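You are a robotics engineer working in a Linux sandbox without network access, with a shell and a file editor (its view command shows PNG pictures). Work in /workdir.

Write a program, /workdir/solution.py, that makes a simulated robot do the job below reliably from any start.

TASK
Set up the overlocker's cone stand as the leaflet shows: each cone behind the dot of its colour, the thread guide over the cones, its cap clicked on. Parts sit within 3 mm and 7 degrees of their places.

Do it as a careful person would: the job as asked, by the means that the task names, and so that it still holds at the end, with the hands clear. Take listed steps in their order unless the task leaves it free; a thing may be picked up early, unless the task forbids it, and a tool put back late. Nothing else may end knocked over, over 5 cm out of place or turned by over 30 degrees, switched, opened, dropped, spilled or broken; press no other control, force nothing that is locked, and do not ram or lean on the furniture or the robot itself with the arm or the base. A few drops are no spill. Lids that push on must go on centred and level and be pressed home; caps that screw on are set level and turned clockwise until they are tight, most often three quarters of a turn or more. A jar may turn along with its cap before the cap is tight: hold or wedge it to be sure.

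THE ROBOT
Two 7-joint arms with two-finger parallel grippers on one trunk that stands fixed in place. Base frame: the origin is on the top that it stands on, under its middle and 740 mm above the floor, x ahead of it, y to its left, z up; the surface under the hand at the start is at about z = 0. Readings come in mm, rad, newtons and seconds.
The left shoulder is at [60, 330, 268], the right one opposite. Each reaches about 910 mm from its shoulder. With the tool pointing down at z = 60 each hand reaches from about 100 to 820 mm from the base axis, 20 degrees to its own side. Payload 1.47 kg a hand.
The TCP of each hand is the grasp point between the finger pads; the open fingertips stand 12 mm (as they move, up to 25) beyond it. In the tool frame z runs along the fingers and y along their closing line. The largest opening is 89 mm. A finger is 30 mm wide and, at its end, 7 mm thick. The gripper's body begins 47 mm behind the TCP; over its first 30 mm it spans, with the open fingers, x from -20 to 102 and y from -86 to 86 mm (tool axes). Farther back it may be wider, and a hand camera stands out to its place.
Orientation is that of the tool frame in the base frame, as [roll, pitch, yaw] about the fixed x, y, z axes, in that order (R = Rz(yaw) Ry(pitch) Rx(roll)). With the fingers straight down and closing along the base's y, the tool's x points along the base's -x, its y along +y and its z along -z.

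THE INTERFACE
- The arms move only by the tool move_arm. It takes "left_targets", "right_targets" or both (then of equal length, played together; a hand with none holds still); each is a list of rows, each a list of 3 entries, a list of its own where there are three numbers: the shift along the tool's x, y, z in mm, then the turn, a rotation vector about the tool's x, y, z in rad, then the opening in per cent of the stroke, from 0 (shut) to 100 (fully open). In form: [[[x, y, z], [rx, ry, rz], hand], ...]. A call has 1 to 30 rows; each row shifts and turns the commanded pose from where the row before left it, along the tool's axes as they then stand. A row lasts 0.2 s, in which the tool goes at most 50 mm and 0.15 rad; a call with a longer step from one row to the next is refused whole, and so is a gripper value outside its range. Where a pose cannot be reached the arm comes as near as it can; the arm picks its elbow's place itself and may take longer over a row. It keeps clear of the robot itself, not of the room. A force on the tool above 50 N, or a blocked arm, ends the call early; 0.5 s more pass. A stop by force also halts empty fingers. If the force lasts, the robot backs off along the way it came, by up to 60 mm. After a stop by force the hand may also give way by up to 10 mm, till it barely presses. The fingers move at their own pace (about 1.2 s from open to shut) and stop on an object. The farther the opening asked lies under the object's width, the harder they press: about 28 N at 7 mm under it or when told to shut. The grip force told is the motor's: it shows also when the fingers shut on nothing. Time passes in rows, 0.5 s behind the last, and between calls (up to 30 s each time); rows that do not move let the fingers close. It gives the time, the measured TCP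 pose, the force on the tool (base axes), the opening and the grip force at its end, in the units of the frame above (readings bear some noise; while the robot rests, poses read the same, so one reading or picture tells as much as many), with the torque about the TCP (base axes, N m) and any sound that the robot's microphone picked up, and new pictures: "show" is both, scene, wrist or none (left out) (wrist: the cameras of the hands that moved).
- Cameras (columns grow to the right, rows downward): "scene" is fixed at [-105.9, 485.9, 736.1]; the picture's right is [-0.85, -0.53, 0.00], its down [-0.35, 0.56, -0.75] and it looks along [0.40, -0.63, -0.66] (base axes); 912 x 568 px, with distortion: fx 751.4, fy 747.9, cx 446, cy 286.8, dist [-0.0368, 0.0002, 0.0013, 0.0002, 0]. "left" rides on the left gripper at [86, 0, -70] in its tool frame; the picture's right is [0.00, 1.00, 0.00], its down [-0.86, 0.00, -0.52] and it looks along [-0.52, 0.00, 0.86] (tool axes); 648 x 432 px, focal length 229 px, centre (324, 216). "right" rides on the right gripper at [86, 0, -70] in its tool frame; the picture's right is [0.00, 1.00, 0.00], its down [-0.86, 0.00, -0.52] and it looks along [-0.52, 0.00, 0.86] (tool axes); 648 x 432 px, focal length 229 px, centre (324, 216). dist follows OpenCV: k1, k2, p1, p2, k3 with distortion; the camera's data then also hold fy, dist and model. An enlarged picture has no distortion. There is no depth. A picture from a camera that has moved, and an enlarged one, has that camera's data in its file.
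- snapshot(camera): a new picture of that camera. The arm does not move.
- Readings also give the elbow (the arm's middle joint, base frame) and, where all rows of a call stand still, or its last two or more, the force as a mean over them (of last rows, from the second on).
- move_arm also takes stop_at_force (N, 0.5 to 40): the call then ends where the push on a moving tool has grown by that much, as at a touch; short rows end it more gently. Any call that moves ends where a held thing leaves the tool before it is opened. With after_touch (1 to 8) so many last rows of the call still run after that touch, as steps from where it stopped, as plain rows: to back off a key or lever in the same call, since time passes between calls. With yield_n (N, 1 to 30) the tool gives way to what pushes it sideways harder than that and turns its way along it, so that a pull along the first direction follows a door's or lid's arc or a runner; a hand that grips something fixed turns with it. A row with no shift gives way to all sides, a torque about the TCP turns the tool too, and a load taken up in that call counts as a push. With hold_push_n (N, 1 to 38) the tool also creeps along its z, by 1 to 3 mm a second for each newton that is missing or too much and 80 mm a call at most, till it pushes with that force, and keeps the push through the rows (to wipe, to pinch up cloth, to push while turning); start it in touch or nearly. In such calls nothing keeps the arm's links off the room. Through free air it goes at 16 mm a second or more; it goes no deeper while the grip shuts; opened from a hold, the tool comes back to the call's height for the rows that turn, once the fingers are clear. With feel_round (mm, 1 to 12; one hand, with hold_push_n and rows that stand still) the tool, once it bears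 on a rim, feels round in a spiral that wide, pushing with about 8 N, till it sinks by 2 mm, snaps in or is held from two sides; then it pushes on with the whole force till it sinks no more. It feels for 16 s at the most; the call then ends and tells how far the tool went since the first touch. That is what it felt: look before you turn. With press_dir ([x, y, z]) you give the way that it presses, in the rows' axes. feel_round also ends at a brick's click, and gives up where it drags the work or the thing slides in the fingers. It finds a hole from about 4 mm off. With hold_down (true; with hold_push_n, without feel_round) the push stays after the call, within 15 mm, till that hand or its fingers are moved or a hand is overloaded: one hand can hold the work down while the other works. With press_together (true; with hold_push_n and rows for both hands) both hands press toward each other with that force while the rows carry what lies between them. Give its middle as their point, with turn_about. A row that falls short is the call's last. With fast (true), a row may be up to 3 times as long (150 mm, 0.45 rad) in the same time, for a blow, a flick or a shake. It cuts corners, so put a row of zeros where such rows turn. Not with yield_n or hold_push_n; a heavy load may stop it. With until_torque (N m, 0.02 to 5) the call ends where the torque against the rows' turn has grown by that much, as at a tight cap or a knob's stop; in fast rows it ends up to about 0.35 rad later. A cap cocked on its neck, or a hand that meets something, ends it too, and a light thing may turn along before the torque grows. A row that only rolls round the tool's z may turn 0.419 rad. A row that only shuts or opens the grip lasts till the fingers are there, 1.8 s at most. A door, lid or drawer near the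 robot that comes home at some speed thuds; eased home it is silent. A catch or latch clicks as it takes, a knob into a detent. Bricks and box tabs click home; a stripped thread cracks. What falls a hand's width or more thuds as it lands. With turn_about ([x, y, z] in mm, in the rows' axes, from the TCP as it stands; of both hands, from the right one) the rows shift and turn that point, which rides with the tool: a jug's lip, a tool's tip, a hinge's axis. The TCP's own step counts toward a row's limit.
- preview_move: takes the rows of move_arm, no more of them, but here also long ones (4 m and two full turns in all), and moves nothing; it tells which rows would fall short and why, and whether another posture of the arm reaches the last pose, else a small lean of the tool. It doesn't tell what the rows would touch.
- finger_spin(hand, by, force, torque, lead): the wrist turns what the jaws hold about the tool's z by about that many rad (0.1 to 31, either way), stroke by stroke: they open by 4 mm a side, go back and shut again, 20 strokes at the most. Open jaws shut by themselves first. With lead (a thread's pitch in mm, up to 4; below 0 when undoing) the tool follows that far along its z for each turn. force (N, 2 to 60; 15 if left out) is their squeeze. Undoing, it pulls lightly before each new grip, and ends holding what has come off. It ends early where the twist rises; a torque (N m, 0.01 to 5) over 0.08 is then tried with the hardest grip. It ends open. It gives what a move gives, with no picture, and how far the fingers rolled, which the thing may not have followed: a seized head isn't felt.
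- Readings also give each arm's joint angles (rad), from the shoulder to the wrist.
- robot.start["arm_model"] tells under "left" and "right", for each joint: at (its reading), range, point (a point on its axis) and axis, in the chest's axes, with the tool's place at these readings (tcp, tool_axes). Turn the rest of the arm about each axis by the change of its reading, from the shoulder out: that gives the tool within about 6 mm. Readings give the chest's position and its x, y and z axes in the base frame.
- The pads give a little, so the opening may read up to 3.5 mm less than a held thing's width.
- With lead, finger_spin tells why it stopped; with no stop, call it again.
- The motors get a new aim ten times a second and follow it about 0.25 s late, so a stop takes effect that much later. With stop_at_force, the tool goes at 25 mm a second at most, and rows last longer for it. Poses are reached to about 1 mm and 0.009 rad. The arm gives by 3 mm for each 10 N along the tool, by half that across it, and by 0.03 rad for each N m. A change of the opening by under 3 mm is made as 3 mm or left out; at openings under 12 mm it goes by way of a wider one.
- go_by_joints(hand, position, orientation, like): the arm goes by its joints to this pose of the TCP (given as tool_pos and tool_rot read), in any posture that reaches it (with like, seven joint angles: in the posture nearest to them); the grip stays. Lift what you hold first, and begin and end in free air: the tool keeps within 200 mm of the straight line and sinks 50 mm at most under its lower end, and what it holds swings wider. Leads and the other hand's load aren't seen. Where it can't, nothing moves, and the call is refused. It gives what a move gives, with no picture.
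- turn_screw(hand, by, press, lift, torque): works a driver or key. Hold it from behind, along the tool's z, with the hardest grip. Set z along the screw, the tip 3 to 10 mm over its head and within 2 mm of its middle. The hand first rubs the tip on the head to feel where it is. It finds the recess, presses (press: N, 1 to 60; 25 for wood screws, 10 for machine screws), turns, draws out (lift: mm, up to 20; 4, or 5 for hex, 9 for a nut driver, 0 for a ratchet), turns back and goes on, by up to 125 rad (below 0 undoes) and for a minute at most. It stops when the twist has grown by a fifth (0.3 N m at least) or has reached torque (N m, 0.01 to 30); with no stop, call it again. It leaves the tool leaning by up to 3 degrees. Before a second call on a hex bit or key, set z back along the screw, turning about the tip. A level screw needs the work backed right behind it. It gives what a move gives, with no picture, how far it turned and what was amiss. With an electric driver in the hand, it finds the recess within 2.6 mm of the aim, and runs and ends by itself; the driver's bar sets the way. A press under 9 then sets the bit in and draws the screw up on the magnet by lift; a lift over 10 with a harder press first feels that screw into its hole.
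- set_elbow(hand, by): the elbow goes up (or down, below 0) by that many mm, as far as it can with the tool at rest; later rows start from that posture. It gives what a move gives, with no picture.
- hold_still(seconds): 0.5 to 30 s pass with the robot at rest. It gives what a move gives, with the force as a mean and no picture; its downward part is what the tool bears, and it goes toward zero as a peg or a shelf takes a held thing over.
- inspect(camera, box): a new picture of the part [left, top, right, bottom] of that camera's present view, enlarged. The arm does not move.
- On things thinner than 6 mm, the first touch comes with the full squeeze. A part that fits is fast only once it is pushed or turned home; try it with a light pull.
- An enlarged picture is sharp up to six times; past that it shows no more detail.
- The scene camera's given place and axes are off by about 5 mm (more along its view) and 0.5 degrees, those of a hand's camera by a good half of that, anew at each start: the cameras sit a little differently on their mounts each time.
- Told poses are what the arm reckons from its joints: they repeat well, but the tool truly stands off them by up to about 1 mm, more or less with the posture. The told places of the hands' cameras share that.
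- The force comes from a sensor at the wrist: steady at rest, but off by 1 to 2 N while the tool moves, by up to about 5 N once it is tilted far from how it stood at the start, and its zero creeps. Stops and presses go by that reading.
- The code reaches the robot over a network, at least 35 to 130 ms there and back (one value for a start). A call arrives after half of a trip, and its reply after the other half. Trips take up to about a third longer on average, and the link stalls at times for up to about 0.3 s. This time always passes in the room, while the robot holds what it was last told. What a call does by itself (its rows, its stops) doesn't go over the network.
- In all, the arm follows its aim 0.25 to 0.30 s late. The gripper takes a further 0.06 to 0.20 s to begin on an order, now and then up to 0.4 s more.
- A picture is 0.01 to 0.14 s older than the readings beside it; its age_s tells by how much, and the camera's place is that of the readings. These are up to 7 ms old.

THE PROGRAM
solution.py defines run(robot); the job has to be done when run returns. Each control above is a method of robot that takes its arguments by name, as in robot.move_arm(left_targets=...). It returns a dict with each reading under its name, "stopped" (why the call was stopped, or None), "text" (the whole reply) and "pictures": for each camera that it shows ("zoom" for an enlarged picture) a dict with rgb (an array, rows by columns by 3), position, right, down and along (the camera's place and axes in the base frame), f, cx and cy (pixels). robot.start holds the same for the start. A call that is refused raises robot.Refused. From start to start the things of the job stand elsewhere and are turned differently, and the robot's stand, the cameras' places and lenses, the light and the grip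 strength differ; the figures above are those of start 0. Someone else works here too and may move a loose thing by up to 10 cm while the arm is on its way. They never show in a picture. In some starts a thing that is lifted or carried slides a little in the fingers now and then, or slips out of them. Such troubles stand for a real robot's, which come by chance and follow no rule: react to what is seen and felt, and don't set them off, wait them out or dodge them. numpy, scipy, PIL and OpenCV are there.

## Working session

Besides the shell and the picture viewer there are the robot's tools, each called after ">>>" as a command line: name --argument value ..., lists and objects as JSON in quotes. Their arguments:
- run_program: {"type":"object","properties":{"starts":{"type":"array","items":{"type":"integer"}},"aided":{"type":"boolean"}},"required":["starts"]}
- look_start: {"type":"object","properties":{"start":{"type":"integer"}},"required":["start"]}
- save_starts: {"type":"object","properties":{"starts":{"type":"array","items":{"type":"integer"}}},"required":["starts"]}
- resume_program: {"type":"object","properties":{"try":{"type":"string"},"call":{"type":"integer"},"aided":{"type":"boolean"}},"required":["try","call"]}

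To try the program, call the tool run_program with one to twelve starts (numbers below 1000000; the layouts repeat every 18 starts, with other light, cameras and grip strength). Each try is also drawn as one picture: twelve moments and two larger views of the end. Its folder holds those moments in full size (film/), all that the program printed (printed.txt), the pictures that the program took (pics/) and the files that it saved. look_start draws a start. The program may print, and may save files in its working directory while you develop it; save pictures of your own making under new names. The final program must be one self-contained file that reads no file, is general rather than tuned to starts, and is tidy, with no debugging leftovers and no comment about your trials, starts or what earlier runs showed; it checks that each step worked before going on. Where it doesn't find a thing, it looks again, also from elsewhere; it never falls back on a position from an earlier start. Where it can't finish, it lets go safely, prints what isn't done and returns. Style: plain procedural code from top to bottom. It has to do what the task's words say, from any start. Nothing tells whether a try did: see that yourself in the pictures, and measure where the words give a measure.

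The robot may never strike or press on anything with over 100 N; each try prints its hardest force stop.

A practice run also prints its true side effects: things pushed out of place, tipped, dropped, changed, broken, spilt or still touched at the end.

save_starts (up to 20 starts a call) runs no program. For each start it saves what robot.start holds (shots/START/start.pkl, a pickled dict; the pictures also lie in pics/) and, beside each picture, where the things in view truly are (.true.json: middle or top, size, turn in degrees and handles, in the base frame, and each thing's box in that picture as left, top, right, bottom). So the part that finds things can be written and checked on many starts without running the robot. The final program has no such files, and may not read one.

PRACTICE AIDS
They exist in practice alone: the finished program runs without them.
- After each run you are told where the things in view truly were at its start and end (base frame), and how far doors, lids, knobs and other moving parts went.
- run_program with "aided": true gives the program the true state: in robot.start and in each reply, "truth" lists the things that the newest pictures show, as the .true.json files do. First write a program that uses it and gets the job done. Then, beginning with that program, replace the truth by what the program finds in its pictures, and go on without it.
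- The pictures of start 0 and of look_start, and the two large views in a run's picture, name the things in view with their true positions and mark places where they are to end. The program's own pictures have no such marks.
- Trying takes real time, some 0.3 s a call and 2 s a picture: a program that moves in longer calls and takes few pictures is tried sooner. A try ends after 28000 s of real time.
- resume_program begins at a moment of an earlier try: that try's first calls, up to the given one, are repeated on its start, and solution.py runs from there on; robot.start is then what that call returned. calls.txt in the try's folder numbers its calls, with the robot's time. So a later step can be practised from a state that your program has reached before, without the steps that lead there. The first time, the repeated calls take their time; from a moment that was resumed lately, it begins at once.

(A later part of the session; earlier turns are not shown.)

```bash
cd /workdir && cat src/a_parts.py src/b_motion.py
```

```text
"""Sets up the overlocker's cone stand in the order of its leaflet.

Every part goes through the same round: find it with a hand camera, measure it from close by,
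take it, measure it in the fingers, measure its seat, ease it in by feel, and look at the result.
Lengths are in mm and angles in rad. A pose is a 4 x 4 matrix in the base frame; a part's own
frame has its origin in the middle of its foot and z along its axis.
"""
from itertools import permutations, product
from types import SimpleNamespace

import cv2
import numpy as np
from scipy.optimize import least_squares
from scipy.spatial import ConvexHull, KDTree
from scipy.spatial.transform import Rotation


class Mishap(Exception):
    """A move or a check went wrong; the step is taken up again from a fresh look."""


# ---------------------------------------------------------------- poses

def shift(x=0.0, y=0.0, z=0.0):
    pose = np.eye(4)
    pose[:3, 3] = x, y, z
    return pose


def turn(x=0.0, y=0.0, z=0.0):
    pose = np.eye(4)
    pose[:3, :3] = cv2.Rodrigues(np.array([x, y, z], float))[0]
    return pose


def inverse(pose):
    return np.linalg.inv(pose)


def moved(pose, points):
    return np.asarray(points, float) @ pose[:3, :3].T + pose[:3, 3]


def unit(vector):
    return vector / (np.linalg.norm(vector, axis=-1, keepdims=True) + 1e-9)


def wrapped(angle):
    return (angle + np.pi) % (2 * np.pi) - np.pi


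def apart(one, other):
    """The level distance between two poses."""
    return np.linalg.norm(one[:2, 3] - other[:2, 3])


def lean(pose):
    return np.arccos(np.clip(pose[2, 2], -1, 1))


def heading(pose):
    return np.arctan2(-pose[0, 1], pose[1, 1])


# ---------------------------------------------------------------- the parts

def disc(radius, z, x=0.0, y=0.0):
    angles = np.linspace(0, 2 * np.pi, 40, endpoint=False)
    return np.c_[x + radius * np.cos(angles), y + radius * np.sin(angles), np.full(40, z)]


def oblong(length, width, z, x=0.0, y=0.0):
    corners = np.array([[1, 1], [-1, 1], [-1, -1], [1, -1]]) * [length / 2, width / 2] + [x, y]
    return np.c_[corners, np.full(4, z)]


def turned(*profile):
    """A convex round body from (radius, height) pairs."""
    return [disc(radius, z) for radius, z in profile]


def block(length, width, bottom, top, x=0.0, y=0.0):
    return [oblong(length, width, bottom, x, y), oblong(length, width, top, x, y)]


PLATE = 22.0                                # thickness of the stand's base plate
SLOTS = (-114.0, -38.0, 38.0, 114.0)        # the pins' places along the plate
DOT = -40.0                                 # from a pin to its coloured dot
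SOCKET = 50.0                               # from the row of pins to the mast
RACK = (-78.0, -26.0, 26.0, 78.0)           # the pins' places along their rack
REST = 12.0                                 # the height of the rests that the guide comes on
DOUBTFUL = 0.45                             # a fit that scores less may be a shadow or a stain
COLOURS = ('red', 'blue', 'green', 'yellow')

# Each shape is a list of convex bodies from the bottom up, each with the edges on its end faces.
SHAPES = {
    'mat': [(block(278, 858, 0, 9), [oblong(278, 858, 9)])],
    'plate': [(block(86, 304, 0, PLATE, -7),
               [oblong(86, 304, PLATE, -7)] + [disc(radius, PLATE, x, y) for radius, x in ((4.3, 0), (7, DOT))
                                               for y in SLOTS]),
              (block(32, 36, 0, 40, 52), [oblong(32, 36, 40, 52), oblong(14.6, 14.6, 40, SOCKET)])],
    'rack': [(block(30, 200, 0, 21), [oblong(30, 200, 21)] + [disc(4.4, 21, 0, y) for y in RACK])],
    'low block': [(block(28, 28, 0, 24), [oblong(28, 28, 24)])],
    'tall block': [(block(28, 28, 0, 30), [oblong(28, 28, 30)])],
    'rests': [(block(36, 10, 0, REST, x, y), []) for x, y in ((0, 0), (-50, 84), (-50, -84))],
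    'pin': [(turned((2.8, 0), (3.95, 1.8), (3.95, 98.2), (2.8, 100)), [disc(2.8, 0), disc(2.8, 100)])],
    'felt': [(turned((26, 0), (26.9, 1), (26.9, 9), (26, 10)), [disc(26, 10), disc(5.9, 10)])],
    'holder': [(turned((21, 0), (16.9, 33.6), (13, 38)), [disc(21, 0), disc(6.5, 0), disc(13, 38), disc(4.45, 38)])],
    'cone': [(turned((26.4, 0), (28.9, 15.5), (20.8, 97.4), (17.4, 102)), []),
             (turned((12.9, 102), (11.75, 112)), [disc(11.75, 112), disc(8.6, 112)])],
    'thick mast': [([oblong(11.2, 11.2, 0)] + block(13.8, 13.8, 3, 136), []),
                   (block(17.5, 17.5, 136, 165), [oblong(17.5, 17.5, 165), oblong(10.6, 10.6, 165)])],
    'thin mast': [([oblong(7.2, 7.2, 0)] + block(9.8, 9.8, 3, 86), []),
                  (block(17.7, 17.7, 86, 89), [oblong(17.7, 17.7, 89)]),
                  (block(9.8, 9.8, 89, 101.5), [oblong(9.8, 9.8, 101.5)]),
                  (turned((4, 101.5), (4, 111.4), (2.9, 114)), [disc(2.9, 114)])],
    'guide': [(block(14, 248, 0, 10, -50), [oblong(14, 248, 10, -50)]),
              (block(32, 14, 0, 10, -27), []),
              (block(22, 22, 0, 14), [oblong(22, 22, 14), oblong(10.4, 10.4, 14)])],
    'cap': [(turned((11.8, 0), (11.8, 17.5), (9.9, 20)), [disc(11.8, 0), disc(5.6, 0), disc(11.8, 17.5), disc(9.9, 20)])],
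}

# How a part is handled. height: its length; sides: in how many ways it fits (0 if it is round);
# tips: where on it the fingertips go; width: what it measures there; waist and girth: the same when it
# is found lying; widest: the most that a good grip reads; wide or narrow, and squeeze: the openings
# before and in the grip; depth: how far it slides from the mouth of its seat to the bottom; short: how
# far above the bottom it is let go; gaps: from how high over the mouth it is lined up.
HANDLING = {
    'pin': SimpleNamespace(height=100, sides=0, tips=56, width=8, waist=30, girth=8, widest=11,
                           wide=30, narrow=15, squeeze=0, depth=18, short=0, gaps=[30]),
    'felt': SimpleNamespace(height=10, sides=0, tips=0.5, width=50, waist=0.5, girth=50, widest=56,
                            wide=68, narrow=60, squeeze=49, depth=82, short=16, gaps=[55]),
    'holder': SimpleNamespace(height=38, sides=0, tips=14, width=38, waist=8, girth=38, widest=45,
                              wide=56, narrow=48, squeeze=0, depth=72, short=0, gaps=[50]),
    'cone': SimpleNamespace(height=112, sides=0, tips=76, width=46, waist=52, girth=49, widest=56,
                            wide=66, narrow=57, squeeze=0, depth=72, short=0, gaps=[85]),
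    'thick mast': SimpleNamespace(height=165, sides=4, tips=137, width=18, waist=78, girth=14, widest=20.5,
                                  wide=40, narrow=24, squeeze=0, depth=31.7, short=0, gaps=[60, 15]),
    'thin mast': SimpleNamespace(height=114, sides=4, tips=92, width=10, waist=33, girth=14, widest=12.5,
                                 wide=32, narrow=18, squeeze=0, depth=27, short=0, gaps=[45, 9]),
    'guide': SimpleNamespace(height=14, sides=1, tips=2, width=22, waist=2, girth=22, widest=25,
                             wide=44, narrow=28, squeeze=0, depth=25, short=0, gaps=[45]),
    'cap': SimpleNamespace(height=20, sides=0, tips=5, width=24, waist=2, girth=23, widest=27,
                           wide=42, narrow=30, squeeze=0, depth=11, short=0, gaps=[35]),
    'fingertips': SimpleNamespace(sides=0, width=0, wide=0, narrow=0),
}
STANDS_ALONE = ('felt', 'holder', 'cone', 'cap')
COMES_IN = {'pin': 'rack', 'thick mast': 'tall block', 'thin mast': 'low block', 'guide': 'rests'}
RESTS_ON = {'pin': 'plate', 'felt': 'pin', 'holder': 'pin', 'cone': 'plate',
            'thick mast': 'plate', 'thin mast': 'thick mast', 'guide': 'thin mast', 'cap': 'thin mast'}
FOOT = {'pin': 4, 'felt': 18, 'holder': 28, 'cone': 32,         # how high over the foot of what it rests on
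        'thick mast': 8.3, 'thin mast': 138, 'guide': 89, 'cap': 103}
SAG = np.array([-6, 0, 0, 0, -0.1, 0])      # how the guide's weight leans it within the play of the masts


def thing(kind, pose, colour=None, score=0.0):
    return SimpleNamespace(kind=kind, pose=pose, colour=colour, score=score)


def middle(item):
    """The middle of a thing's main body."""
    return moved(item.pose, MIDDLES[item.kind])


def end_for_end(item):
    return item.pose @ shift(z=HANDLING[item.kind].height) @ turn(x=np.pi)


def forget(job, item):
    job.things = [other for other in job.things if other is not item]


def like_things(job):
    """The loose parts of the kind that is wanted now."""
    return [item for item in job.things if (item.kind, item.colour) == job.wanted]


def seat_of(job, kind, slot):
    """Where a part's foot belongs."""
    if RESTS_ON[kind] != 'plate':
        return job.fitted[RESTS_ON[kind], slot].pose @ shift(z=FOOT[kind])
    return job.plate.pose @ (shift(SOCKET, 0, FOOT[kind]) if kind == 'thick mast' else shift(0, SLOTS[slot], FOOT[kind]))


def along_edges(ring, spacing):
    """Points along a closed line, at most about `spacing` from each other."""
    sides = np.roll(ring, -1, axis=0) - ring
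    counts = np.ceil(np.linalg.norm(sides, axis=1) / spacing).astype(int)
    side = np.repeat(np.arange(len(ring)), counts)
    share = (np.arange(len(side)) - (np.cumsum(counts) - counts)[side]) / counts[side]
    return ring[side] + share[:, None] * sides[side]


def skin(kind):
    """Points all over a shape's sides and wide round ends, for keeping clear of it."""
    points = []
    for rings, _ in SHAPES[kind]:
        points += [ring[::4] * [0.55, 0.55, 1] for ring in (rings[0], rings[-1]) if len(ring) > 4 and ring[0, 0] > 20]
        for low, high in zip(rings, rings[1:]):
            for ring in np.linspace(low, high, 2 + int((high[0, 2] - low[0, 2]) / 12)):
                points.append(along_edges(ring, 8) if len(ring) == 4 else ring[::2])
    return np.vstack(points)


SKINS = {kind: skin(kind) for kind in SHAPES}
CORNERS = {kind: np.vstack([ring for rings, _ in shape for ring in rings]) for kind, shape in SHAPES.items()}
MIDDLES = {kind: (shape[0][0][0] + shape[0][0][-1]).mean(axis=0) / 2 for kind, shape in SHAPES.items()}


# ---------------------------------------------------------------- moving the arms

SHOULDERS = {'left': np.array([60.0, 330.0, 268.0]), 'right': np.array([60.0, -330.0, 268.0])}
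FEET = {'left': (60.0, 330.0), 'right': (60.0, -330.0), 'trunk': (0.0, 0.0)}
OUTWARD = {'left': 1, 'right': -1}
OTHER = {'left': 'right', 'right': 'left'}
UPPER_ARM, FOREARM, WRIST_OFFSET, HAND_LENGTH = 297.7, 351.2, 76.0, 247.0
STROKE = 89.2
BULGES = np.array([[90, 0, -80], [0, 65, -40], [0, -65, -40], [-37, 0, -110]])      # camera, knuckles, back
DOWN = turn(y=np.pi)                        # fingers straight down, closing along the base's y


def fingertips(opening):
    """How far the fingertips stand beyond the TCP."""
    return np.sqrt(55 ** 2 - (opening / 2 - 8.2) ** 2) - 30


def bearing(hand, pose):
    return np.arctan2(pose[1, 3] - SHOULDERS[hand][1], pose[0, 3] - SHOULDERS[hand][0])


def radius(hand, pose):
    return np.linalg.norm(pose[:2, 3] - SHOULDERS[hand][:2])


def around(hand, angle, distance, z, twist):
    """A downward tool pose given about the arm's own axis; twist 0 has the camera on the inside."""
    return shift(*SHOULDERS[hand][:2], z) @ turn(z=angle) @ shift(distance) @ turn(z=twist) @ DOWN


def posture(hand, tool, flipped):
    """The arm with its elbow up at this tool pose, or None if it is too near a limit there.

    With the wrist flipped over, the hand gets close to the arm's own base but less far out.
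    """
    if np.linalg.norm(moved(tool, BULGES)[:, :2] - FEET[hand], axis=1).min() < 97:
        return None
    axis = tool[:3, 2]
    back = tool[:3, 3] - HAND_LENGTH * axis - SHOULDERS[hand]
    forearm = unit(back * [1, 1, 0])
    for _ in range(5):
        wrist = back + (1 if flipped else -1) * WRIST_OFFSET * unit(forearm - forearm @ axis * axis)
        span = np.linalg.norm(wrist)
        if not 172 < span < 632:
            return None
        q1 = np.arctan2(wrist[1], wrist[0])
        q2 = (np.arctan2(np.hypot(*wrist[:2]), wrist[2]) - 0.1773
              - np.arccos((UPPER_ARM ** 2 + span ** 2 - FOREARM ** 2) / (2 * UPPER_ARM * span)))
        q4 = np.arccos((span ** 2 - UPPER_ARM ** 2 - FOREARM ** 2) / (2 * UPPER_ARM * FOREARM)) + 0.4
        frame = (turn(z=q1) @ turn(y=q2 + q4))[:3, :3]
        forearm = frame[:, 2]
    rest = frame.T @ tool[:3, :3] * [-1, -1, 1]
    mirror = -OUTWARD[hand]
    q5 = mirror * np.arctan2(rest[1, 2], rest[0, 2])
    q6 = np.arccos(np.clip(rest[2, 2], -1, 1))
    q7 = mirror * np.arctan2(rest[2, 1], -rest[2, 0])
    if flipped:
        if not -1.2 < q5 < 0.25 or q6 > 1.6:
            return None
        q5, q6, q7 = min(q5 + np.pi, 2.85), -q6, wrapped(q7 + np.pi)
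    if abs(q7) > (2.75 if flipped else 2.85) or abs(q5) > 2.85 or not 0.15 < abs(q6) < 2.6 or abs(q1) > 2.6:
        return None
    return SimpleNamespace(angles=[mirror * q1, q2, 0, q4, q5, q6, q7], span=span,
                           wrist=wrist + SHOULDERS[hand], forearm=forearm)


def tool_pose(job, hand):
    pose = shift(*job.now[hand + '_tool_pos'])
    pose[:3, :3] = Rotation.from_euler('xyz', job.now[hand + '_tool_rot']).as_matrix()
    return pose


def command(job, hand, control, /, **arguments):
    """Runs one control that moves an arm, and returns why it stopped early ('' if it did not)."""
    job.now = control(**arguments)
    stopped = job.now['stopped'] or ''
    job.heard += ' ' + str(job.now.get('heard', ''))
    job.aim[hand] = tool_pose(job, hand)
    if 'left the tool' in stopped and job.held:
        raise Mishap('it slipped out of the fingers')
    if 'out of reach' in job.now['text']:
        raise Mishap(f'the {hand} arm fell short')
    return stopped


def rows_to(job, hand, goal, step):
    """Equal rows that lead straight from the commanded pose to the goal."""
    start = job.aim[hand]
    way = start[:3, :3].T @ (goal[:3, 3] - start[:3, 3])
    spin = Rotation.from_matrix(start[:3, :3].T @ goal[:3, :3]).as_rotvec()
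    count = 1 + int(max(np.linalg.norm(way) / step, np.linalg.norm(spin) / 0.14))
    return [[(turn(*spin * i / count)[:3, :3].T @ way / count).tolist(), (spin / count).tolist(),
             min(100.0, job.opening[hand] / STROKE * 100)] for i in range(count)]


def line(job, hand, goal, step=45, touch=None):
    """Moves straight to the goal. With `touch` (N) it ends at a contact, and then returns True."""
    start = job.aim[hand]
    rows = rows_to(job, hand, goal, step)
    guard = {'stop_at_force': touch} if touch else {}
    for first in range(0, len(rows), 30):
        stopped = command(job, hand, job.robot.move_arm, **{hand + '_targets': rows[first:first + 30]}, **guard)
        if stopped and not touch:
            raise Mishap('the hand met something on its way')
        if stopped:
            if "row's line" in stopped:
                way = unit(goal[:3, 3] - start[:3, 3])
                reached = start[:3, 3] + way * ((job.aim[hand][:3, 3] - start[:3, 3]) @ way)
                job.aim[hand] = shift(*reached - goal[:3, 3]) @ goal
            return True
    if np.linalg.norm(job.aim[hand][:3, 3] - goal[:3, 3]) < 2.5:
        job.aim[hand] = goal
    return False


def in_reach(job, hand, goal):
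    rows = rows_to(job, hand, goal, 45)
    return 'every row is in reach' in job.robot.preview_move(**{hand + '_targets': rows})['text']


def set_fingers(job, hand, opening):
    aim = job.aim[hand]
    job.opening[hand] = opening
    for _ in range(2):
        stopped = command(job, hand, job.robot.move_arm, **{hand + '_targets': rows_to(job, hand, job.aim[hand], 1)})
        if 'left the tool' not in stopped:
            break
    job.aim[hand] = aim


def press(job, hand, seat, force, seconds=1.2, **options):
    """Pushes down along a seat's axis."""
    rows = rows_to(job, hand, job.aim[hand], 1) * round(seconds / 0.2)
    way = -seat[:3, 2] @ job.aim[hand][:3, :3]
    if way[2] < 0.98:
        options['press_dir'] = way.tolist()
    command(job, hand, job.robot.move_arm, **{hand + '_targets': rows}, hold_push_n=force, **options)


def arc(hand, start, goal, flipped, count):
    """Poses on the way round the arm's own axis, with the wrist rolling through its free range."""
    ends = []
    for pose in (start, goal):
        twist = heading(pose) - bearing(hand, pose)
        place = [bearing(hand, pose), radius(hand, pose), pose[2, 3], wrapped(twist) if flipped else twist % (2 * np.pi)]
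        slant = inverse(around(hand, *place)) @ pose
        ends.append(np.r_[place, Rotation.from_matrix(slant[:3, :3]).as_rotvec()])
    return [around(hand, *place[:4]) @ turn(*place[4:]) for place in np.linspace(*ends, count + 1)[1:]]


def by_joints(job, hand, goal, flipped):
    """Goes to a pose by the joints, which also puts the elbow back up. Returns False if it cannot."""
    arm = posture(hand, goal, flipped)
    if arm is None:
        return False
    try:
        stopped = command(job, hand, job.robot.go_by_joints, hand=hand, position=goal[:3, 3].tolist(),
                          orientation=Rotation.from_matrix(goal[:3, :3]).as_euler('xyz').tolist(),
                          like=[float(angle) for angle in arm.angles])
    except job.robot.Refused:
        return False
    if stopped:
        raise Mishap('the arm met something on its way')
    job.aim[hand] = goal
    return True


def leaning(hand, pose):
    """The pose leant sideways, which takes a flipped wrist off its limit."""
    angle = bearing(hand, pose)
    place = shift(*pose[:3, 3])
    return place @ turn(*0.2 * OUTWARD[hand] * np.array([np.cos(angle), np.sin(angle), 0])) @ inverse(place) @ pose


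def swing(job, hand, goal, flipped):
    """Goes to a pose through free air: by the joints, or else in short legs, some of them by rows."""
    legs = 1 + int(abs(bearing(hand, goal) - bearing(hand, job.aim[hand])) / 1.4)
    if all(by_joints(job, hand, pose, flipped) for pose in arc(hand, job.aim[hand], goal, flipped, legs)):
        return
    way = arc(hand, job.aim[hand], goal, flipped, 3)
    if flipped and is_flipped(job, hand):
        way = [leaning(hand, pose) for pose in [job.aim[hand]] + way] + [goal]
    for pose in way:
        if not by_joints(job, hand, pose, flipped):
            if flipped == is_flipped(job, hand) and in_reach(job, hand, pose):
                line(job, hand, pose)
            elif pose is way[-1]:
                raise Mishap(f'the {hand} arm cannot go there')


def is_flipped(job, hand):
    return job.now[hand + '_joint angles'][5] < 0


def raised(job, tool, hang=25.0):
    """The tool lifted till what hangs under it passes over everything."""
    return shift(z=job.tallest + 55 + hang - tool[2, 3]) @ tool


def rise(job, hand, hang=25.0):
    """Lifts the hand straight up, or aslant where the arm cannot."""
    high = raised(job, job.aim[hand], hang)
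    if high[2, 3] > job.aim[hand][2, 3] + 5:
        outward = unit(high[:2, 3] - FEET[hand])
        goals = (shift(*size * outward) @ high for size in (0, 25, -25, 80, -80))
        line(job, hand, next((goal for goal in goals if in_reach(job, hand, goal)), high))


def sideways(job, hand):
    """The nearer of the two twists that suit the wrist both ways round."""
    twist = wrapped(heading(job.aim[hand]) - bearing(hand, job.aim[hand]))
    return np.pi / 2 if twist > 0 else -np.pi / 2


def park(job, hand):
    swing(job, hand, around(hand, 1.3 * OUTWARD[hand], 450, 330, sideways(job, hand)), is_flipped(job, hand))


def travel(job, hand, goal, flipped):
    """Brings a raised hand to another raised pose, after the other arm has made way."""
    for other in job.at_work - {hand}:
        park(job, other)
    job.at_work = {hand}
    if flipped != is_flipped(job, hand):
        open_air = around(hand, np.clip(bearing(hand, goal), -0.7, 0.7), 330, 370, sideways(job, hand))
        swing(job, hand, open_air, not flipped)
        swing(job, hand, open_air, flipped)
    swing(job, hand, goal, flipped)
```

```bash
cd /workdir && cat src/d_plan.py
```

```text
# ---------------------------------------------------------------- choosing how to take and place a part

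COLUMN = np.vstack([disc(1, z) for z in range(0, 331, 30)])


def take_stock(job):
    """Gathers the points that the hands keep clear of."""
    job.skins = [(item, moved(item.pose, SKINS[item.kind])) for item in job.things + job.built if item.kind != 'mat']
    job.tallest = max([points[:, 2].max() for _, points in job.skins] + [150.0])


def obstacles(job, hand, pose, without):
    """The points of everything near a pose, and those of what the robot stands on."""
    points = np.vstack([points for item, points in job.skins if item is not without] + [job.clutter])
    sizes = {'left': 125, 'right': 125, 'trunk': 75, hand: 62}
    bases = np.vstack([COLUMN * [size, size, 1] + [*FEET[name], 0] for name, size in sizes.items()])
    return [group[np.linalg.norm(group[:, :2] - pose[:2, 3], axis=1) < 300] for group in (points, bases)]


def hand_clearances(tool, opening, tip, points):
    """The gaps between the points and the hand's pieces, each taken with all that lies behind it."""
    half = opening / 2
    # lowest x, highest x, half width in y, front z
    pieces = np.array([[-15, 15, half + 8, tip], [-15, 15, half + 15, tip - 8], [-18, 18, half + 28, -15],
                       [-18, 18, half + 44, -35], [-22, 102, 50, -47], [-56, 102, 55, -77]]).T[:, :, None]
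    x, y, z = moved(inverse(tool), points).T
    outside = np.maximum([np.maximum(pieces[0] - x, x - pieces[1]), np.abs(y) - pieces[2], z - pieces[3]], 0)
    return np.linalg.norm(outside, axis=0).min(axis=1, initial=100)


def grips(kind, pose, askew):
    """Poses of the tool in a part's frame. The hand is in line with the part, or askew about the closing line."""
    handling, upright = HANDLING[kind], lean(pose) < 0.9
    over = shift(z=handling.height) @ turn(x=np.pi)
    frames = [over] if lean(pose) > 2.3 else [np.eye(4)] + [turn(z=np.pi)] * (handling.sides == 1)
    # The fingertips reach past the part's axis, but their corners stay off the ground both while it
    # lies and while it stands. A cap that has rolled up to the mat is taken from above the mat's edge.
    if not askew:
        options = [(0, 0)] * bool(upright)
    elif upright:
        options = [(pitch, 9) for pitch in (0.3, 0.55, 0.8) if kind in STANDS_ALONE]
    else:
        options = [(pitch, min(9, handling.girth / 2 - 1.2 - 15 * abs(np.cos(pitch))))
                   for pitch in (0.55, 0.8, 1.05, 1.3, 1.57, 1.85, 2.1)]
        options += {'cap': [(1.57, 1.8)], 'felt': [(1.05, 0)]}.get(kind, [])
    for pitch, beyond in options:
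        height = max(0.5, handling.tips - 2 * pitch if upright else handling.waist) + 15 * np.sin(pitch)
        for sign in (1, -1) if pitch else (0,):
            for frame in frames:
                yield (frame @ shift(-sign * beyond, 0, height) @ turn(y=sign * pitch) @ DOWN
                       @ shift(z=-fingertips(handling.width)))


def hang_of(grip):
    return max(25.0, np.linalg.norm(grip[:3, 3]))


def is_off_the_ground(job, tool, opening, tip):
    corners = moved(tool, np.vstack([oblong(30, 14, tip), oblong(30, opening + 15, tip - 0.5),
                                     oblong(143, 100, -45, 32.5), oblong(162, 110, -80, 23)]))
    return (corners[:, 2] > ground(job, corners, 2.5) - 0.5).all()


def stances(job, hand, kind, pose, grip, without=None, near=None):
    """The best way in each of the arm's two postures to hold a part that is at this pose.

    With `near`, only ways in which the tool is turned about like that pose count.
    """
    handling = HANDLING[kind]
    points, bases = obstacles(job, hand, pose, without)
    # What a part rests on, or an upright one sits round, stays between the fingers.
    x, y, z = moved(inverse(pose), points).T
    off_axis = np.hypot(x, y) - handling.width / 2
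    between = off_axis < 6 if lean(pose) < 0.1 else (off_axis < 1) & (z < 5) & (lean(pose) < 0.9)
    around_it = np.vstack([points[~between], bases])
    tall = points[points[:, 2] > 60]
    tip = fingertips(handling.width)
    # A round part that lies is taken with the closing line about level.
    first = np.arctan2(pose[2, 1], pose[2, 0]) if not handling.sides and abs(pose[2, 2]) < 0.8 else 0
    best = {}
    for spin in first + np.linspace(0, 2 * np.pi, handling.sides or 36, endpoint=False):
        tool = pose @ turn(z=spin) @ grip
        if tool[2, 2] > -0.4 or abs(tool[2, 1]) > 0.55 or near is not None and np.abs(tool - near)[:3, :3].max() > 0.45:
            continue
        arms = [(flipped, arm, high) for flipped in (False, True) if (arm := posture(hand, tool, flipped))
                and (high := posture(hand, raised(job, tool, hang_of(grip)), flipped))]
        way_down = [shift(z=z) @ tool for z in (0, 30, 60, 100, 150)[:1 if tool[2, 2] < -0.98 else 5]]
        for opening in (handling.wide, handling.narrow) if arms else ():
            gaps = np.min([hand_clearances(above, opening, tip, around_it) for above in way_down], axis=0)
            if gaps.min() > (4 if opening == handling.wide else 1) and is_off_the_ground(job, tool, opening, tip):
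                break
        else:
            continue
        for flipped, arm, high in arms:
            joints = arm.wrist - np.outer([0, 70, 140], arm.forearm)
            room = np.r_[gaps, np.linalg.norm(tall[:, None] - joints, axis=2).min(initial=arm.wrist[2]) - 55]
            roll = arm.angles[6]
            cost = (np.sum(12 / room) + 6 * (opening == handling.narrow) + flipped * (1 + 7 * (radius(hand, tool) > 280))
                    + (max(0, 270 - radius(OTHER[hand], tool)) / 20) ** 2
                    + (max(0, high.span - 560) / 20) ** 2 + (max(0, 200 - arm.span) / 12) ** 2
                    + (3 * max(0, abs(roll) - 2.2)) ** 2 + 0.2 * abs(roll - job.now[hand + '_joint angles'][6])
                    + 20 * (np.pi - lean(tool)) ** 2 + 40 * abs(tool[2, 1]) * (lean(pose) > 0.9))
            cost += 40 * sum((hand, flipped) == arm_barred and apart(tool, barred) < 25
                             and np.abs(tool - barred)[:3, :3].max() < 0.4 for arm_barred, barred in job.barred)
            has_room = room.min() > 1 and max(tool[0, 3], arm.wrist[0] - 50) < job.wall - 140
            if has_room and (flipped not in best or cost < best[flipped].cost):
                best[flipped] = SimpleNamespace(cost=cost, tool=tool, spin=spin, flipped=flipped, opening=opening)
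    return best


def stands_up(kind, grip):
    """Whether a part can be stood on the mat in this grip."""
    return kind in STANDS_ALONE and grip[2, 2] < -0.45


def clear_places(job, plan, rests, seat):
    """Poses that have room for a part, the handiest first: in its wooden stand, or on the mat in one of these rests."""
    kind, others = plan.item.kind, [(item, points) for item, points in job.skins if item is not plan.item]
    length, width, top = CORNERS['mat'].max(axis=0) - [38, 38, 0]
    spots = moved(job.mat.pose, [[x, y, top] for x in np.linspace(-length, length, 7) for y in np.linspace(-width, width, 25)])
    taken = KDTree(np.vstack([points[:, :2] for _, points in others]))
    detour = sum(np.linalg.norm(spots[:, :2] - pose[:2, 3], axis=1) for pose in (plan.item.pose, seat))
    spots = spots[np.argsort(detour / 20 - np.minimum(taken.query(spots[:, :2])[0], 70))]
    poses = [home for home in homes(job, kind) if kind in TOPS and all(apart(home, item.pose) > 10 for item in job.things)]
    for pose in [shift(*spot) @ rest for spot in [*spots[:12], *spots[12::3]] for rest in rests]:
        points = moved(pose, SKINS[kind][::3])
        if taken.query(points[:, :2])[0].min() > 12 and np.ptp(ground(job, points)) < 1:
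            poses.append(pose)
    for pose in poses:
        if put := stances(job, plan.hand, kind, pose, plan.grip, plan.item).get(plan.take.flipped):
            yield pose, put


def rests_in(kind, grip):
    """The ways in which a part can be put on the mat in this grip."""
    if stands_up(kind, grip):
        return [np.eye(4)]
    tips = [0] if kind == 'guide' else [tip for tip in RESTS[kind] if 1 < tip < 2 and kind != 'felt']
    return [turn(z=yaw) @ resting(kind, tip) for tip in tips for yaw in np.arange(8) * np.pi / 4]


def stopover(job, plan, seat):
    """A clear place on the mat to set a part down, from where it can go on; None if there is none."""
    options = []
    for pose, put in clear_places(job, plan, rests_in(plan.item.kind, plan.grip), seat):
        onward = plan_part(job, [thing(plan.item.kind, pose, score=1)], seat, plan.stops - 1)
        if onward:
            options.append((put.cost + onward.cost, pose))
        if len(options) == 4:
            break
    return min(options, key=lambda option: option[0], default=(0, None))[1]


def ways(job, items, seat, askew):
    """All ways to take one of these like things, each with the stance at the seat if it gets there."""
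    plans, puts = [], {}
    either_way = [(item, end_for_end(item)) for item in items if item.kind in ('pin', 'felt') and lean(item.pose) > 0.9]
    for item, pose in [(item, item.pose) for item in items] + either_way:
        kind = item.kind
        for hand, grip in product(SHOULDERS, grips(kind, pose, askew)):
            for take in stances(job, hand, kind, pose, grip, item).values():
                key = hand, grip.tobytes()
                if key not in puts and not (askew and kind in STANDS_ALONE):
                    puts[key] = stances(job, hand, kind, seat @ shift(z=HANDLING[kind].short), grip, item)
                put = puts.get(key, {}).get(take.flipped)
                stops = 0 if put else 1 if stands_up(kind, grip) or kind not in STANDS_ALONE else 2
                cost = (take.cost + (put.cost if put else 70 * stops) + 6 * (job.at_work != {hand})
                        + 5 * (take.flipped != is_flipped(job, hand)) + 200 * max(0, DOUBTFUL - item.score))
                plans.append(SimpleNamespace(cost=cost, item=item, pose=pose, hand=hand, grip=grip, take=take, put=put,
                                             stops=stops))
    return plans


def plan_part(job, items, seat, stops=2):
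    """The cheapest plan to bring one of these like things to the seat with at most so many stops, or None.

    The wrist cannot turn over with a load. A thing that cannot be taken in a way that reaches the
    seat gets a plan with no `put` but a `stop`: a better place, where it is set down first.
    """
    plans = ways(job, items, seat, False)
    if not any(plan.cost < 60 for plan in plans) and (stops or items and items[0].kind not in STANDS_ALONE):
        plans += ways(job, items, seat, True)
    for plan in sorted((plan for plan in plans if plan.cost < 260), key=lambda plan: plan.cost):
        plan.stop = stopover(job, plan, seat) if 0 < plan.stops <= stops else None
        if plan.put or plan.stop is not None:
            return plan
    return None


def plan_clearing(job, items):
    """A plan to set aside a loose part that keeps the hands from these things; None if that would not help."""
    def gap(other):
        return min((np.linalg.norm(middle(item) - middle(other)) for item in items), default=np.inf)

    things = job.things
    near = sorted((other for other in things if other.kind in STANDS_ALONE and 0 < gap(other) < 150), key=gap)
    job.things = [other for other in things if all(other is not neighbour for neighbour in near)]
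    take_stock(job)
    helps = near and plan_part(job, items, job.seat)
    job.things = things
    take_stock(job)
    for other in near if helps else ():
        for plan in sorted(ways(job, [other], other.pose, False), key=lambda plan: plan.cost):
            for pose, _ in clear_places(job, plan, [np.eye(4)], other.pose):
                if gap(thing(other.kind, pose)) > 160:
                    plan.put, plan.stop = None, pose
                    return plan
    return None


def plan_drag(job, item):
    """How a corner of the shut fingertips in a hemmed-in felt's hole can draw it to where it can be taken, or None."""
    points, _ = obstacles(job, 'left', item.pose, item)
    under = (np.linalg.norm(points[:, :2] - middle(item)[:2], axis=1) < 25) & (points[:, 2] < middle(item)[2] + 6)
    higher = KDTree(points[points[:, 2] > points[under, 2].max(initial=item.pose[2, 3]) + 3, :2])
    pokes = [shift(z=HANDLING['felt'].height) @ turn(0.35 * side, pitch) @ DOWN
             @ shift(15 * np.sign(pitch), 6 * side, -fingertips(0)) for pitch in (0.35, -0.35, 0.55) for side in (1, -1)]
    starts = [(hand, stance) for hand in SHOULDERS for poke in pokes
              for stance in stances(job, hand, 'fingertips', item.pose, poke, item).values()]
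    for way in np.vstack([disc(size, 0)[::5] for size in (30, 45, 65)]):
        path = middle(item) + np.outer([0.3, 0.6, 1], way)
        options = [SimpleNamespace(cost=stance.cost, hand=hand, take=stance, way=way) for hand, stance in starts
                   if hand_clearances(shift(*way) @ stance.tool, 0, fingertips(0), points).min() > 3]
        goal = thing('felt', shift(*way) @ item.pose, score=1)
        if options and higher.query(path[:, :2])[0].min() > 26 and plan_part(job, [goal], job.seat):
            return min(options, key=lambda option: option.cost)
    return None


def plan_topple(job, item):
    """How the shut fingertips can push over a felt that stands on its edge, toward its more open side, or None."""
    points, _ = obstacles(job, 'left', item.pose, item)
    options = []
    for way in np.outer([50, -50], unit(item.pose[:3, 2] * [1, 1, 0])):
        room = np.linalg.norm(points[:, :2] - (middle(item) + 0.7 * way)[:2], axis=1).min(initial=50)
        start = shift(*middle(item) - way / 2 + [0, 0, 22])
        options += [SimpleNamespace(cost=stance.cost - room, hand=hand, take=stance, way=way) for hand in SHOULDERS
                    for stance in stances(job, hand, 'fingertips', start, DOWN @ shift(z=-fingertips(0)), item).values()
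                    if hand_clearances(shift(*way) @ stance.tool, 0, fingertips(0), points).min() > 3]
    return min(options, key=lambda option: option.cost, default=None)
```

```bash
cd /workdir && cat src/e_job.py
```

```text
# ---------------------------------------------------------------- taking and placing a part

def is_holding(job, hand, kind):
    narrowest = max(2.5, HANDLING[kind].width - 9)
    return job.now[hand + '_gripper_force'] > 1.5 and narrowest < job.now[hand + '_grip_width'] < HANDLING[kind].widest


def let_go(job, hand, opening):
    job.held = None
    set_fingers(job, hand, opening)


def take(job, plan):
    """Looks at the part again and again on the way to it, and lifts it, unless the looks call for another plan."""
    hand, handling = plan.hand, HANDLING[plan.item.kind]
    job.trying, plan.item.pose = ((hand, plan.take.flipped), plan.take.tool), plan.pose
    travel(job, hand, raised(job, plan.take.tool), plan.take.flipped)
    job.opening[hand] = handling.wide
    if not look_again(job, plan):
        return
    item = plan.item
    if not in_reach(job, hand, plan.take.tool):
        job.barred.append(job.trying)
        return
    standoff = fingertips(handling.width) - moved(inverse(plan.grip), CORNERS[item.kind])[:, 2].min()
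    # From close by, a cap that lies can look like one that stands; from high above it does not.
    for height in [standoff + 200] * (item.kind == 'cap' and plan.stops == 0) + [standoff + 50]:
        line(job, hand, shift(z=height) @ plan.take.tool)
        if not measure_loose(job, hand, item):
            raise Mishap('it is not where it was seen')
        fresh = stances(job, hand, item.kind, item.pose, plan.grip, item, plan.take.tool).get(plan.take.flipped)
        if not fresh or fresh.cost > plan.take.cost + 15:
            job.barred.append(job.trying)
            rise(job, hand)
            return
    plan.take, tool = fresh, fresh.tool
    line(job, hand, tool @ shift(z=-standoff - 12))
    if fresh.opening != handling.wide:
        set_fingers(job, hand, fresh.opening)
    # The fingers feel for the ground beside a thing that lies on it.
    lying = 0.9 < lean(item.pose) < 2.3
    line(job, hand, shift(z=-2 * lying) @ tool, step=3 if lying else 5, touch=4 if lying else 6)
    if tool_pose(job, hand)[2, 3] > tool[2, 3] + 3:
        raise Mishap('the fingers met something on the way down')
    set_fingers(job, hand, handling.squeeze if plan.put else max(0, handling.squeeze - 3))
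    job.now = job.robot.hold_still(seconds=1.2)
    if not is_holding(job, hand, item.kind):
        raise Mishap('the fingers did not close on it as they should')
    forget(job, item)
    job.refuted += [item] * is_at_home(job, item)
    job.held, job.tries = plan, 0
    if line(job, hand, shift(z=28) @ job.aim[hand], step=5, touch=12):
        job.held = None
        raise Mishap('it does not come free')
    rise(job, hand, hang_of(plan.grip))


def drag_out(job, item):
    """Draws or tips a felt that leaves the fingers no room into the open. Returns False if there is no way to."""
    forget(job, item)
    take_stock(job)
    plan = plan_topple(job, item) if lean(item.pose) > 1.2 else plan_drag(job, item)
    job.things.append(item)
    if plan is None:
        return False
    hand, tool = plan.hand, plan.take.tool
    job.trying, job.opening[hand] = ((hand, plan.take.flipped), tool), 40
    travel(job, hand, raised(job, tool), plan.take.flipped)
    line(job, hand, shift(z=100) @ tool)
    seen = middle(item)
    if measure_loose(job, hand, item) and np.linalg.norm(middle(item) - seen) < 6:
        tool = shift(*middle(item) - seen) @ tool
        set_fingers(job, hand, 0)
        line(job, hand, shift(z=15) @ tool)
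        line(job, hand, shift(z=-10) @ tool, step=2, touch=3)
        line(job, hand, shift(*plan.way) @ job.aim[hand], step=3, touch=12)
        item.pose = shift(*plan.way) @ item.pose
        line(job, hand, shift(z=90) @ job.aim[hand])
        set_fingers(job, hand, 40)
        measure_loose(job, hand, item)
    rise(job, hand)
    return True


def carry(job, plan, pose):
    """Brings the held part over a pose. Returns the stance there."""
    take_stock(job)
    put = stances(job, plan.hand, plan.item.kind, pose, plan.grip).get(plan.take.flipped)
    if put is None:
        raise Mishap('the hand has no room there')
    job.trying = (plan.hand, put.flipped), put.tool
    travel(job, plan.hand, raised(job, put.tool, hang_of(plan.grip)), put.flipped)
    return put


def set_down(job, plan, pose):
    """Lowers the held part till it rests at this pose, and lets it go."""
    hand, kind = plan.hand, plan.item.kind
    put = carry(job, plan, pose)
    pose = pose @ turn(z=put.spin)
    line(job, hand, shift(z=50) @ pose @ plan.grip)
    measure_grip(job, plan)
    if is_at_home(job, thing(kind, pose)) and kind != 'guide':
        if not ease_in(job, hand, kind, pose, plan.grip):
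            raise Mishap('it does not go into its stand')
    else:
        line(job, hand, shift(z=35) @ pose @ plan.grip)
        line(job, hand, shift(z=-3) @ pose @ plan.grip, step=3, touch=3)
    let_go(job, hand, put.opening)
    job.things.append(thing(kind, pose, plan.item.colour, DOUBTFUL))
    take_stock(job)
    rise(job, hand)


def put_back(job, plan):
    """Sets the held part down where it came from, or else on a clear piece of the mat."""
    kind, pose = plan.item.kind, plan.item.pose
    rise(job, plan.hand, hang_of(plan.grip))
    take_stock(job)
    if job.tries > 3 or plan.take.flipped not in stances(job, plan.hand, kind, pose, plan.grip):
        rests = rests_in(kind, plan.grip) + [np.eye(4)]
        pose = next(clear_places(job, plan, rests, job.aim[plan.hand]), [pose])[0]
    set_down(job, plan, pose)


def ease_in(job, hand, kind, seat, grip):
    """Lowers the held part into its seat by feel. Returns whether it went all the way."""
    handling = HANDLING[kind]
    mouth, bottom = handling.depth, handling.short

    def height():
        return (inverse(seat) @ tool_pose(job, hand) @ inverse(grip))[2, 3]

    def lower(to, step):
        way = seat[:3, 2] * (to - (inverse(seat) @ job.aim[hand] @ inverse(grip))[2, 3])
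        return line(job, hand, shift(*way) @ job.aim[hand], step, touch=5)

    line(job, hand, seat @ shift(z=mouth + 7) @ grip)
    if lower(mouth - 12, 1.5) and height() > mouth - 6:
        press(job, hand, seat, 9, feel_round=4)
        if height() > mouth - 4:
            return False
    for _ in range(4):
        if height() < bottom + 10 or not lower(bottom + 6, 5):
            if not lower(bottom if bottom else -6, 2):
                return True
        if height() < bottom + 3:
            return True
        press(job, hand, seat, 10, seconds=0.8, yield_n=2)
    return height() < bottom + 3


def click_on(job, hand, seat):
    """Presses the held cap till it snaps. Returns whether it did."""
    for force in (16, 26):
        if 'snap' not in job.heard:
            press(job, hand, seat, force, seconds=1.6)
    return 'snap' in job.heard


def true_up(job, plan, slot, spin):
    """Centres a held cone, which has play on its holder, now that it shows right beside the plate."""
    for _ in range(2):
        measure_grip(job, plan)
        measure_seat(job, plan, slot)
        goal = job.seat @ spin @ plan.grip
        if apart(goal, tool_pose(job, plan.hand)) < 0.9:
            return
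        line(job, plan.hand, shift(z=5) @ goal, step=3, touch=6)
        line(job, plan.hand, shift(z=-4) @ goal, step=1.5, touch=4)


def count_in(job, placed, slot):
    forget(job, placed)
    job.built.append(placed)
    job.fitted[placed.kind, slot] = placed
    if placed.kind == 'cone' or all((placed.kind, other) in job.fitted for other in range(len(SLOTS))):
        for item in like_things(job):
            forget(job, item)
    take_stock(job)


def put_in(job, plan, slot):
    """Carries the held part to its seat, fits it, lets go, and looks whether it sits there."""
    hand, kind = plan.hand, plan.item.kind
    handling = HANDLING[kind]
    put = carry(job, plan, job.seat @ shift(z=handling.short))
    spin = turn(z=put.spin)
    # The guide's arm would hide the mast from the camera, so that look is from one side.
    aside = 35 if kind == 'guide' else 0
    job.heard = ''
    for attempt in range(2):
        for gap in handling.gaps:
            line(job, hand, job.seat @ spin @ shift(0, aside, handling.depth + gap) @ plan.grip)
            measure_grip(job, plan, attempt + job.tries > 0)
            measure_seat(job, plan, slot)
        if aside or plan.grip[2, 2] > -0.98:
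            line(job, hand, job.seat @ spin @ shift(z=handling.depth + 25) @ plan.grip)
        is_in = ease_in(job, hand, kind, job.seat @ spin, plan.grip)
        if kind == 'cap':
            is_in = 'snap' in job.heard or is_in and click_on(job, hand, job.seat)
        if is_in:
            break
        line(job, hand, shift(z=handling.depth + 15) @ job.aim[hand])
    else:
        raise Mishap('it does not go into its seat')
    if kind == 'cone':
        true_up(job, plan, slot, spin)
    let_go(job, hand, put.opening)
    placed = thing(kind, job.seat, plan.item.colour)
    top = job.seat[2, 3] + max(handling.height, handling.depth)
    line(job, hand, shift(z=top + 65 - job.aim[hand][2, 3]) @ job.aim[hand])
    if not sits(job, hand, placed) and kind != 'cap':
        raise Mishap('it does not sit in its place')
    count_in(job, placed, slot)
    rise(job, hand)


def recover(job):
    """Gets the hands clear after a mishap.

    A part that is still held is kept for another try or two and then put back; one that got away
    is looked for.
    """
    plan = job.held
    kind = plan.item.kind if plan else job.wanted[0]
    job.aim = {hand: tool_pose(job, hand) for hand in SHOULDERS}
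    if plan and not is_holding(job, plan.hand, kind):
        job.held = job.trying = None
    if job.trying:
        job.barred.append(job.trying)
        job.trying = None
    if job.held:
        job.tries += 1
        rise(job, plan.hand, hang_of(plan.grip))
        if job.tries >= 3:
            put_back(job, plan)
        return
    for hand in job.at_work:
        let_go(job, hand, max(job.opening[hand], HANDLING[kind].narrow))
        rise(job, hand)
    look_around(job, min(job.at_work))


def is_threaded(job, item):
    """Whether a felt has fallen onto a pin; the pin would come up with it."""
    return item.kind == 'felt' and any(apart(pin.pose, item.pose) < 8 for pin in job.built if pin.kind == 'pin')


def advance(job, slot):
    """Takes the wanted part one stage nearer to its seat. Returns False if there is no way to."""
    items = like_things(job)
    for item in items:
        is_there = np.linalg.norm(item.pose[:3, 3] - job.seat[:3, 3]) < (12 if item.kind == 'guide' else 4)
        if is_there and lean(item.pose) < 0.15 and item.score > 0.48 and item.kind != 'cap':
            count_in(job, item, slot)
            return True
    if not job.held:
        take_stock(job)
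        items = [item for item in items if not is_threaded(job, item)]
        fallen = [item for item in items if lean(item.pose) > 0.9 or item.pose[2, 3] > 25]
        in_the_way = [item for item in fallen if apart(shift(*middle(item)), job.seat) < 60]
        urgent = [item for item in fallen if not is_doubtful(job, item)]
        plan = plan_part(job, in_the_way or urgent, job.seat) or plan_part(job, in_the_way or items, job.seat)
        if plan is None and any(drag_out(job, item) for item in in_the_way or items if item.kind == 'felt'):
            return True
        plan = plan or plan_clearing(job, [item for item in in_the_way or items if not is_doubtful(job, item)])
        if plan is None:
            return False
        take(job, plan)
    if job.held and job.held.put:
        put_in(job, job.held, slot)
    elif job.held:
        set_down(job, job.held, job.held.stop)
    return True


def fit_part(job, kind, slot):
    """Gets one part into its place, trying afresh after each mishap. Returns whether it is there."""
    job.wanted = kind, job.dots[slot] if kind == 'cone' else None
    job.seat, job.barred, job.trying = seat_of(job, kind, slot), [], None
    surveys, troubled = 0, False
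    for _ in range(30):
        try:
            if troubled:
                recover(job)
            troubled = False
            if not advance(job, slot):
                surveys += 1
                if surveys > 4:
                    break
                for item in like_things(job):
                    forget(job, item)
                    job.refuted.append(item)
                job.refuted = job.refuted * (surveys != 3)
                survey(job, surveys)
        except (Mishap, job.robot.Refused) as mishap:
            print(f'{kind} {slot + 1}: {mishap}')
            troubled = True
        if (kind, slot) in job.fitted:
            return True
    return False


def stand_clear(job):
    """Puts back what is still held and takes the hands out of the way."""
    for _ in range(3):
        try:
            job.aim = {hand: tool_pose(job, hand) for hand in SHOULDERS}
            if job.held:
                job.tries += 2
                put_back(job, job.held)
            for hand in job.at_work:
                set_fingers(job, hand, max(job.opening[hand], 30))
                rise(job, hand)
                park(job, hand)
            return
        except (Mishap, job.robot.Refused) as mishap:
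            print(f'standing clear: {mishap}')


# Each row is filled from the end that is farther from where its parts lie, so that nothing is carried over it.
STEPS = ([(kind, slot) for kind, order in (('pin', 1), ('felt', -1), ('holder', -1), ('cone', 1)) for slot in range(4)[::order]]
         + [(kind, 0) for kind in ('thick mast', 'thin mast', 'guide', 'cap')])


def run(robot):
    job = SimpleNamespace(robot=robot, now=robot.start, heard='', at_work=set(SHOULDERS), held=None, tries=0,
                          things=[], built=[], fitted={}, refuted=[], clutter=np.zeros((0, 3)), tallest=180.0,
                          wanted=None, seat=None, wall=np.inf, lenses={}, whites={}, opening={hand: STROKE for hand in SHOULDERS},
                          mounts={hand: np.eye(4) for hand in SHOULDERS})
    job.aim = {hand: tool_pose(job, hand) for hand in SHOULDERS}
    to_do = list(STEPS)
    try:
        get_bearings(job)
        while to_do and fit_part(job, *to_do[0]):
            to_do.pop(0)
    except (Mishap, robot.Refused) as mishap:
        print(mishap)
    stand_clear(job)
    if to_do:
        print('Not done:', ', '.join(f'{kind} {slot + 1}' for kind, slot in to_do))
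    else:
        print('The cone stand is set up.')
```

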